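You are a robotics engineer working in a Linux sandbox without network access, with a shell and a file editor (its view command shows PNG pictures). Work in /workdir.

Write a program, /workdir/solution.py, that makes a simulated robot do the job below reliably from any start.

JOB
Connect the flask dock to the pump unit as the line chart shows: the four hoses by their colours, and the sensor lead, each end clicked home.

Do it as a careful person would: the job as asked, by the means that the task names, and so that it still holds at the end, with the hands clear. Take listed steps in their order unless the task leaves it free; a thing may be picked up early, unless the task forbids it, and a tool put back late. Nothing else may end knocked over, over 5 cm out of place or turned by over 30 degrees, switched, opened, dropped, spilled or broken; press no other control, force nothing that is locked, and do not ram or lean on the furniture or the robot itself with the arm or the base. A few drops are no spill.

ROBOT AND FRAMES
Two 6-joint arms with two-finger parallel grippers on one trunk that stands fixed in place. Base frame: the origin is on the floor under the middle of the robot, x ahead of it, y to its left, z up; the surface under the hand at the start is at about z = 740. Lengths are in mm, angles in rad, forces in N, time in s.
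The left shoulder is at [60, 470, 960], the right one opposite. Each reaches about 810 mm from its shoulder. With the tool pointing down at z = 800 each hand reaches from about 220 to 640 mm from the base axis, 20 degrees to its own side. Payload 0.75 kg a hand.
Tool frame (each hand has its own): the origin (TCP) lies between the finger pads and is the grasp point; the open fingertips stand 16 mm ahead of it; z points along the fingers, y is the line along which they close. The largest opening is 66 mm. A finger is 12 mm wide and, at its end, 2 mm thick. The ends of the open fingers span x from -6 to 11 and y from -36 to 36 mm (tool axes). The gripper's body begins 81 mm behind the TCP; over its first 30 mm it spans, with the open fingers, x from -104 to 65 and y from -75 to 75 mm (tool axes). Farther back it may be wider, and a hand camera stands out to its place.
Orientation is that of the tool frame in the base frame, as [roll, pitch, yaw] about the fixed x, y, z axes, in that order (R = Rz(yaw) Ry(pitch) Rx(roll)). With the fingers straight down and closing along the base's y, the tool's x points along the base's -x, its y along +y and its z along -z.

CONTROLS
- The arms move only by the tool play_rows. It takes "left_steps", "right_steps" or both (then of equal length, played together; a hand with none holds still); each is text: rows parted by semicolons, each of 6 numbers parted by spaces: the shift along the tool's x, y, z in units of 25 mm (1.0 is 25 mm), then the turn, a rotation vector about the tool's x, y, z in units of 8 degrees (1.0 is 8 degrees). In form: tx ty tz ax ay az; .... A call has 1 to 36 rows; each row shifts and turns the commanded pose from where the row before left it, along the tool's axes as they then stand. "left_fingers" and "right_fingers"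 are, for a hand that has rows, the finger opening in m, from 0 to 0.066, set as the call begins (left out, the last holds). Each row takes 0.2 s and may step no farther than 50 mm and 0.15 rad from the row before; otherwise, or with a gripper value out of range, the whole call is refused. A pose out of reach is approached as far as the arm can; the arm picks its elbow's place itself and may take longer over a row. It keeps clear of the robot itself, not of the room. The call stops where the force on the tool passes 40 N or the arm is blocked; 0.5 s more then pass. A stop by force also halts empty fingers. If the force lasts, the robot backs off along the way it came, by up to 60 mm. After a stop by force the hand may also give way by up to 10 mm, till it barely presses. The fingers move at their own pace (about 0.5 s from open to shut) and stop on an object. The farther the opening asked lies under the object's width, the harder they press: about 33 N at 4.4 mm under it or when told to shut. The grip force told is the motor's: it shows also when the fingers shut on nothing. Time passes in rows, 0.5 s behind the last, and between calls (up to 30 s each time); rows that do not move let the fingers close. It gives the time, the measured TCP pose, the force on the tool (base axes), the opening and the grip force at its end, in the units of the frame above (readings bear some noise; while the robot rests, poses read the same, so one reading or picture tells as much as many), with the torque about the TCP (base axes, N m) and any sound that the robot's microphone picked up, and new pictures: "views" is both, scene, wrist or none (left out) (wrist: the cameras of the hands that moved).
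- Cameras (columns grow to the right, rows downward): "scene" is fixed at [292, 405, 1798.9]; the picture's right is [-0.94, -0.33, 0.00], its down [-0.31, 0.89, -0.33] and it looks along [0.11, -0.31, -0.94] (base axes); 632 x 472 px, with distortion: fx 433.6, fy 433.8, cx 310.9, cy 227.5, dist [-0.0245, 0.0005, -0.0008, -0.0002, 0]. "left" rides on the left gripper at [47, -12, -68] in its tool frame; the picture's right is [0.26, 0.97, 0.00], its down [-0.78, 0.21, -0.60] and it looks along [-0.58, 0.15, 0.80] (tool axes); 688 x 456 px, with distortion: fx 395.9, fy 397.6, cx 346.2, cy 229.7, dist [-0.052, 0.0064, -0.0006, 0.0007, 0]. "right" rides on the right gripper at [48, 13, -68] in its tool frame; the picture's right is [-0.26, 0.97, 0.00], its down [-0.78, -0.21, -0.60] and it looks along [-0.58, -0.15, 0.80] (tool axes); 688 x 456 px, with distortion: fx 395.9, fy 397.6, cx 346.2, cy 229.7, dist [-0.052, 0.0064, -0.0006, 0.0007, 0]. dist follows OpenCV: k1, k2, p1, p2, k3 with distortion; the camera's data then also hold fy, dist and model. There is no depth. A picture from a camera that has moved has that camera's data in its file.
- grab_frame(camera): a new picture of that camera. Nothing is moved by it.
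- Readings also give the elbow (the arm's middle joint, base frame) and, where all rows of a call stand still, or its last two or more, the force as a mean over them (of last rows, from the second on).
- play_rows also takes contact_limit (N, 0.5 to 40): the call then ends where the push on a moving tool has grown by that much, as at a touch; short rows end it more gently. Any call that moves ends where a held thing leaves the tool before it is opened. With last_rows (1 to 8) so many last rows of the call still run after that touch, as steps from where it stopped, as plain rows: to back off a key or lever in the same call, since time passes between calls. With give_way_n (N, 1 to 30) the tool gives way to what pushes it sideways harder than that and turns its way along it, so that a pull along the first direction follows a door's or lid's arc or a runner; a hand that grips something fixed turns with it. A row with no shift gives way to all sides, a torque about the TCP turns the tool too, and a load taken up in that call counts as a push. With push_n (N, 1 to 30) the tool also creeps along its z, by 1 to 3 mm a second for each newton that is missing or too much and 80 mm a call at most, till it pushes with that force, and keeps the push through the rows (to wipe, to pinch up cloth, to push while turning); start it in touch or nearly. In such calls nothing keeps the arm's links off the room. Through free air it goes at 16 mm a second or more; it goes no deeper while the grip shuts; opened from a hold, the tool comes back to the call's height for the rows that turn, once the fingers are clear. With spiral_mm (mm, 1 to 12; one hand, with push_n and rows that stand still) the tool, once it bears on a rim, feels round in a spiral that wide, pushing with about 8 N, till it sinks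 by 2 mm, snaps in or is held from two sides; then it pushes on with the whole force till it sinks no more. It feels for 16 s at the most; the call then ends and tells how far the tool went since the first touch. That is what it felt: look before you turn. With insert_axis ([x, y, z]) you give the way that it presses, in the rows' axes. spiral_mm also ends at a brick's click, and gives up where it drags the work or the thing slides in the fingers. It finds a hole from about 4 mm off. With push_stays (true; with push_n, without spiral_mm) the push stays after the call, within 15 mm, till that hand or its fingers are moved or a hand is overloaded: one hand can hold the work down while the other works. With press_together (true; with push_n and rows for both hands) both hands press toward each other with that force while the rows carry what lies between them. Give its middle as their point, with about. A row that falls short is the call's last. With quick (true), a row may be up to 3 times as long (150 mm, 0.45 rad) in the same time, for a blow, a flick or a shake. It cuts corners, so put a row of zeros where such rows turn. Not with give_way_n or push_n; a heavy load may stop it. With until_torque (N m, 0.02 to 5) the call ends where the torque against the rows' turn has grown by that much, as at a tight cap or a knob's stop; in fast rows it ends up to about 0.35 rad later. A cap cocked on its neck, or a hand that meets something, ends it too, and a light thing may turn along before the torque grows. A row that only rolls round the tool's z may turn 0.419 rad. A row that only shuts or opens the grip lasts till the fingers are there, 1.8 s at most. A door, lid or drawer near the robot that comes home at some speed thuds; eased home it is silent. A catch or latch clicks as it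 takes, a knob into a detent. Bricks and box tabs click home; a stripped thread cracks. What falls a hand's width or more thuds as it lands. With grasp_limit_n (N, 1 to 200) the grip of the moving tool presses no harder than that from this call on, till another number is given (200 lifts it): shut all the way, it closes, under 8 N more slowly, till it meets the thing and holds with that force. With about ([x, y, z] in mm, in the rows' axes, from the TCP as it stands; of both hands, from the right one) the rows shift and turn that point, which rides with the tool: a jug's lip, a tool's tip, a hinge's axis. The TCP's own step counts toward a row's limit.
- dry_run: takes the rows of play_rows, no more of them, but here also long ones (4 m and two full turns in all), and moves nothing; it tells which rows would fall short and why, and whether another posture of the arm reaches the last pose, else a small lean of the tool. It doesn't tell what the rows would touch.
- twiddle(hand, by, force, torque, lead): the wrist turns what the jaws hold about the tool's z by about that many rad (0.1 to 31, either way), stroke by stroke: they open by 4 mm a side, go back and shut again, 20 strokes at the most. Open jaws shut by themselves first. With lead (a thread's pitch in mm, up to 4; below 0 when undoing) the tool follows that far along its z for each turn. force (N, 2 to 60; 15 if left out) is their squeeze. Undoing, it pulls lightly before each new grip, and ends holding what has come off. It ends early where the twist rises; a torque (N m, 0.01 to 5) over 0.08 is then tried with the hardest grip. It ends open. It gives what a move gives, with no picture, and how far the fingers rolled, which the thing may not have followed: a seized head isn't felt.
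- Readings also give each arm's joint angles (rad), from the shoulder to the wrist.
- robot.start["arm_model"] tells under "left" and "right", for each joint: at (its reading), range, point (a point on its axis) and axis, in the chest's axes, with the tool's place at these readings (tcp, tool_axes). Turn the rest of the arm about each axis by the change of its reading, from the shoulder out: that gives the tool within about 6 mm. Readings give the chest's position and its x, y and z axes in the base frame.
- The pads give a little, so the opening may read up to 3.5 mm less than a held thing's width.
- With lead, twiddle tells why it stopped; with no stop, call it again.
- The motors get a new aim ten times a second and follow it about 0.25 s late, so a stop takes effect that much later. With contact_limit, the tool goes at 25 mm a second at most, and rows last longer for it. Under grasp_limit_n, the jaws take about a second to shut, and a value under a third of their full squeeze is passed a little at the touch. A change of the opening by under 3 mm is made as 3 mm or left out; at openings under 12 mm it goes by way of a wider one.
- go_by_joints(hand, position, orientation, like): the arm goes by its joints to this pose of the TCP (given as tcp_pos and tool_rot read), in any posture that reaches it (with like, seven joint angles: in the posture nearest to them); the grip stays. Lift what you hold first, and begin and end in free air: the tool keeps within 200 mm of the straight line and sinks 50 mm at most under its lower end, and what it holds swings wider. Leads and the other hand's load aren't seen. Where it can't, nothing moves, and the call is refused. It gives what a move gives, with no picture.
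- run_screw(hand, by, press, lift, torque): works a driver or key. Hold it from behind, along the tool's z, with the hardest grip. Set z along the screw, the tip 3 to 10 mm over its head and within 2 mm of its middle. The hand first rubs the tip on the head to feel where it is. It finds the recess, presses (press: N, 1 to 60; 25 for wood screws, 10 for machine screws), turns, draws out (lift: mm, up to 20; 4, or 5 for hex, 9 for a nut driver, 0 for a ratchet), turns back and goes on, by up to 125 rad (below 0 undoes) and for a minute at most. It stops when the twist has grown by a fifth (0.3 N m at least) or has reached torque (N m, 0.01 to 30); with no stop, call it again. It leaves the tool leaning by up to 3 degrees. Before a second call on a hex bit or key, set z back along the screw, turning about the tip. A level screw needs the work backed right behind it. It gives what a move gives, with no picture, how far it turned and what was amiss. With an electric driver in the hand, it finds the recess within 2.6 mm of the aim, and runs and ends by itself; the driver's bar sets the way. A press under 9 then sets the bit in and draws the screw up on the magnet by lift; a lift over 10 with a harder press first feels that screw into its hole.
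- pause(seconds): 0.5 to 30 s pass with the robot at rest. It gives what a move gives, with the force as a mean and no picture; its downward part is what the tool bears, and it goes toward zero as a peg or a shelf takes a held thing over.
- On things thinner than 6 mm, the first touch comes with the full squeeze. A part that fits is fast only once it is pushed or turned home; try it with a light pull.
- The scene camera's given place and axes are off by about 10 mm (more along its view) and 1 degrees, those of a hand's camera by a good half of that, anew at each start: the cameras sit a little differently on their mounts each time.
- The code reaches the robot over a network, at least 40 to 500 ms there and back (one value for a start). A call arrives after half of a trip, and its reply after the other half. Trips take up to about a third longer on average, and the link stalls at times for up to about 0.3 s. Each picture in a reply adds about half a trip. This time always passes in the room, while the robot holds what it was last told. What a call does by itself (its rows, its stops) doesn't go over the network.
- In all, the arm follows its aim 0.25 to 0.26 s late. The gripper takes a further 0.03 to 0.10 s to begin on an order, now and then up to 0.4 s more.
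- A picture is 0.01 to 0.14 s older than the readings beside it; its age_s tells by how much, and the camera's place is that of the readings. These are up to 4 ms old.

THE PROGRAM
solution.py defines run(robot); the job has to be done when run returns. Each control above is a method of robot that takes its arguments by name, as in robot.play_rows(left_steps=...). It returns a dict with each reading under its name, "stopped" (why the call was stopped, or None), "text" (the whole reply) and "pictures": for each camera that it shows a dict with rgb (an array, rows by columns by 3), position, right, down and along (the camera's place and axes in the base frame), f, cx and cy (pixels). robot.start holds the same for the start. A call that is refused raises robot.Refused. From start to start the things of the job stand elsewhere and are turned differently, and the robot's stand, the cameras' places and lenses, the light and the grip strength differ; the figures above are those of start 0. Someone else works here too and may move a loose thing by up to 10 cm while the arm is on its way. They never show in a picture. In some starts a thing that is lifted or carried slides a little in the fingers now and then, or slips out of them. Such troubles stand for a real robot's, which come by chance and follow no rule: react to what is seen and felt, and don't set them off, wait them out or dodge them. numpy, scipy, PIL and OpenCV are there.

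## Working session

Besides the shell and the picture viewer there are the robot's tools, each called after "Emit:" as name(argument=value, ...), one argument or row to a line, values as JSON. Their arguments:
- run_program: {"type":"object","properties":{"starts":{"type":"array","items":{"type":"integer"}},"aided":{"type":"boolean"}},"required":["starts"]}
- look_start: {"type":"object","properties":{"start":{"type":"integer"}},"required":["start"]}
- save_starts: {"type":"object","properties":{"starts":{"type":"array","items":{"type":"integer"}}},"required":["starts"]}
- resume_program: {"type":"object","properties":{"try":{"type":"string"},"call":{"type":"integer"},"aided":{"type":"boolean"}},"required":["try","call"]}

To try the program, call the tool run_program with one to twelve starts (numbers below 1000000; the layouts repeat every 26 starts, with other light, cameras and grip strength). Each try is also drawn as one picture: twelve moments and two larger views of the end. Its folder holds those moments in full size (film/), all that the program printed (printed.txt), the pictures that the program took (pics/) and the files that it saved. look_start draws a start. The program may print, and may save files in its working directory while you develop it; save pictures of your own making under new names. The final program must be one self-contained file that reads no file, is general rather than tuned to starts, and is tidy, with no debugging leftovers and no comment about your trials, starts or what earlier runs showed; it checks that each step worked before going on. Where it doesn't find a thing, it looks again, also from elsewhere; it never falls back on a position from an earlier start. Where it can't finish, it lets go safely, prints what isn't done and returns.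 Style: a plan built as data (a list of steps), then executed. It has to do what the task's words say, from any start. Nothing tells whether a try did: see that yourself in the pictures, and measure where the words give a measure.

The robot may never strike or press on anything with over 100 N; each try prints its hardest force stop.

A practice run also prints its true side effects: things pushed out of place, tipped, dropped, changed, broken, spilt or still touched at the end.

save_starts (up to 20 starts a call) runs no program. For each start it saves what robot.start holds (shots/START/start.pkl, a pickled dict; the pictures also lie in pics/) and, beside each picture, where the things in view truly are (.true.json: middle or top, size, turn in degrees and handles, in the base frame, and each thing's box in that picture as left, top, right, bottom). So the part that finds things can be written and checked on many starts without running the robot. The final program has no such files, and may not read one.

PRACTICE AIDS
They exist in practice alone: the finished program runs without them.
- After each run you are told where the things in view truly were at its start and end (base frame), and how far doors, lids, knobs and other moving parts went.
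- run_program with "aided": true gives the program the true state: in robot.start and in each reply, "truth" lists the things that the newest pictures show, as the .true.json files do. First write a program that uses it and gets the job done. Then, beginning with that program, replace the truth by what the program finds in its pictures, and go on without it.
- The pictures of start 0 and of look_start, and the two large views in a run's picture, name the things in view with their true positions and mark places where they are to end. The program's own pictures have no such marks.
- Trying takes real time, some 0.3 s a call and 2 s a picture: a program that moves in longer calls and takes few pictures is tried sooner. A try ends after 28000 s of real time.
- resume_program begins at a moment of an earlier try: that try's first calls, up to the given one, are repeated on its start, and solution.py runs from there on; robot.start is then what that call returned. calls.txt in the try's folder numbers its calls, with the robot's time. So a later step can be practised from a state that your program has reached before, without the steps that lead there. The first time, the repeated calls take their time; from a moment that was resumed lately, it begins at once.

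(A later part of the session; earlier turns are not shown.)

```bash
cd /workdir && for g in "510 195" "520 185" "500 205" "520 205" "500 185" "530 195"; do python3 dev/depth.py 047_start334 green dock HIGHLAND $g 472; done; echo neighbours; python3 dev/depth.py 047_start334 yellow dock VALLEY 510 250 475;  python3 dev/depth.py 047_start334 red dock HOUSE 510 305 479; python3 - <<'E'
import cv2,numpy as np
ims=[cv2.imread(f'/workdir/runs/047_start334/pics/{n}_left.png')[::-1,::-1][190:340,270:420] for n in (472,475,479)]
cv2.imwrite('/workdir/view/m.png',np.hstack([cv2.resize((255*(i/255)**.75).astype(np.uint8),None,fx=3,fy=3,interpolation=cv2.INTER_CUBIC) for i in ims]))
E
cmp solution.py runs/048_start342/solution.py && echo same; grep -nE 'say\(|DEV|_truth|tell\(|open\(|pickle|imwrite|truth' solution.py | grep -v in_the_open; grep -c "left the tool" runs/04[678]_*/printed.txt | grep -v ':0'; grep -l "not done" runs/04[678]_*/printed.txt
```

```text
472 [498.7 183.3 793.1] [-0.56  0.05 -0.06] [-0.   6.3 -3.2] 0.7
472 [506.3 182.5 788.5] [-1.79  0.04 -0.06] [-0.   0.9 -0.1] 0.98
472 [499.2 183.3 792.8] [-0.57  0.18 -0.06] [-0.   5.9 -4. ] 0.71
neighbours
475 [506.1 237.2 788.4] [-2.18  0.01 -0.09] [-0.   0.6  0.1] 1.0
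479 [506.3 292.5 788. ] [-1.76 -0.02 -0.09] [-0.   1.3  0.3] 1.0
same
runs/046_start321/printed.txt:1
runs/046_start327/printed.txt:1
runs/047_start329/printed.txt:1
runs/047_start331/printed.txt:1
runs/047_start335/printed.txt:4
runs/048_start341/printed.txt:1Traceback (most recent call last):
  File "/workdir/dev/depth.py", line 22, in <module>
    so=j.measure_socket(v,st,so,[15,15,15,2,2,2],(3,3,3))
  File "/workdir/solution.py", line 1137, in measure_socket
    solids += end_solids(guess @ inverse(self.socket(step)) @ self.home(other), shape_of(other.colour))[::2]
                         ~~~~~~^~~~~~~~~~~~~~~~~~~~~~~~~~~~
ValueError: matmul: Input operand 0 does not have enough dimensions (has 0, gufunc core with signature (n?,k),(k,m?)->(n?,m?) requires 1)
Traceback (most recent call last):
  File "/workdir/dev/depth.py", line 22, in <module>
    so=j.measure_socket(v,st,so,[15,15,15,2,2,2],(3,3,3))
  File "/workdir/solution.py", line 1137, in measure_socket
    solids += end_solids(guess @ inverse(self.socket(step)) @ self.home(other), shape_of(other.colour))[::2]
                         ~~~~~~^~~~~~~~~~~~~~~~~~~~~~~~~~~~
ValueError: matmul: Input operand 0 does not have enough dimensions (has 0, gufunc core with signature (n?,k),(k,m?)->(n?,m?) requires 1)
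Traceback (most recent call last):
  File "/workdir/dev/depth.py", line 22, in <module>
    so=j.measure_socket(v,st,so,[15,15,15,2,2,2],(3,3,3))
  File "/workdir/solution.py", line 1137, in measure_socket
    solids += end_solids(guess @ inverse(self.socket(step)) @ self.home(other), shape_of(other.colour))[::2]
                         ~~~~~~^~~~~~~~~~~~~~~~~~~~~~~~~~~~
ValueError: matmul: Input operand 0 does not have enough dimensions (has 0, gufunc core with signature (n?,k),(k,m?)->(n?,m?) requires 1)
```

View /workdir/view/m.png

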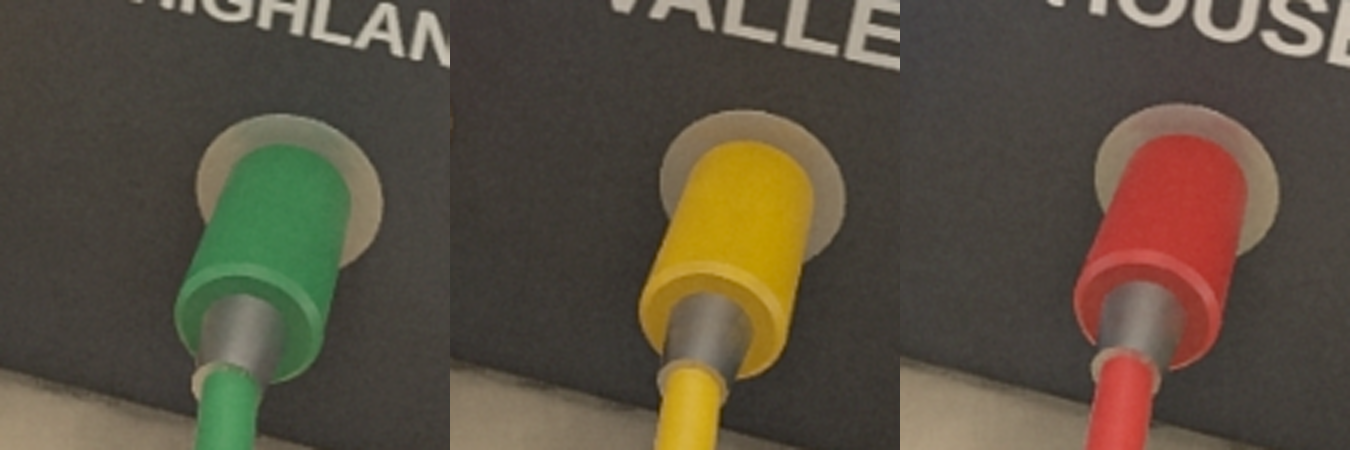

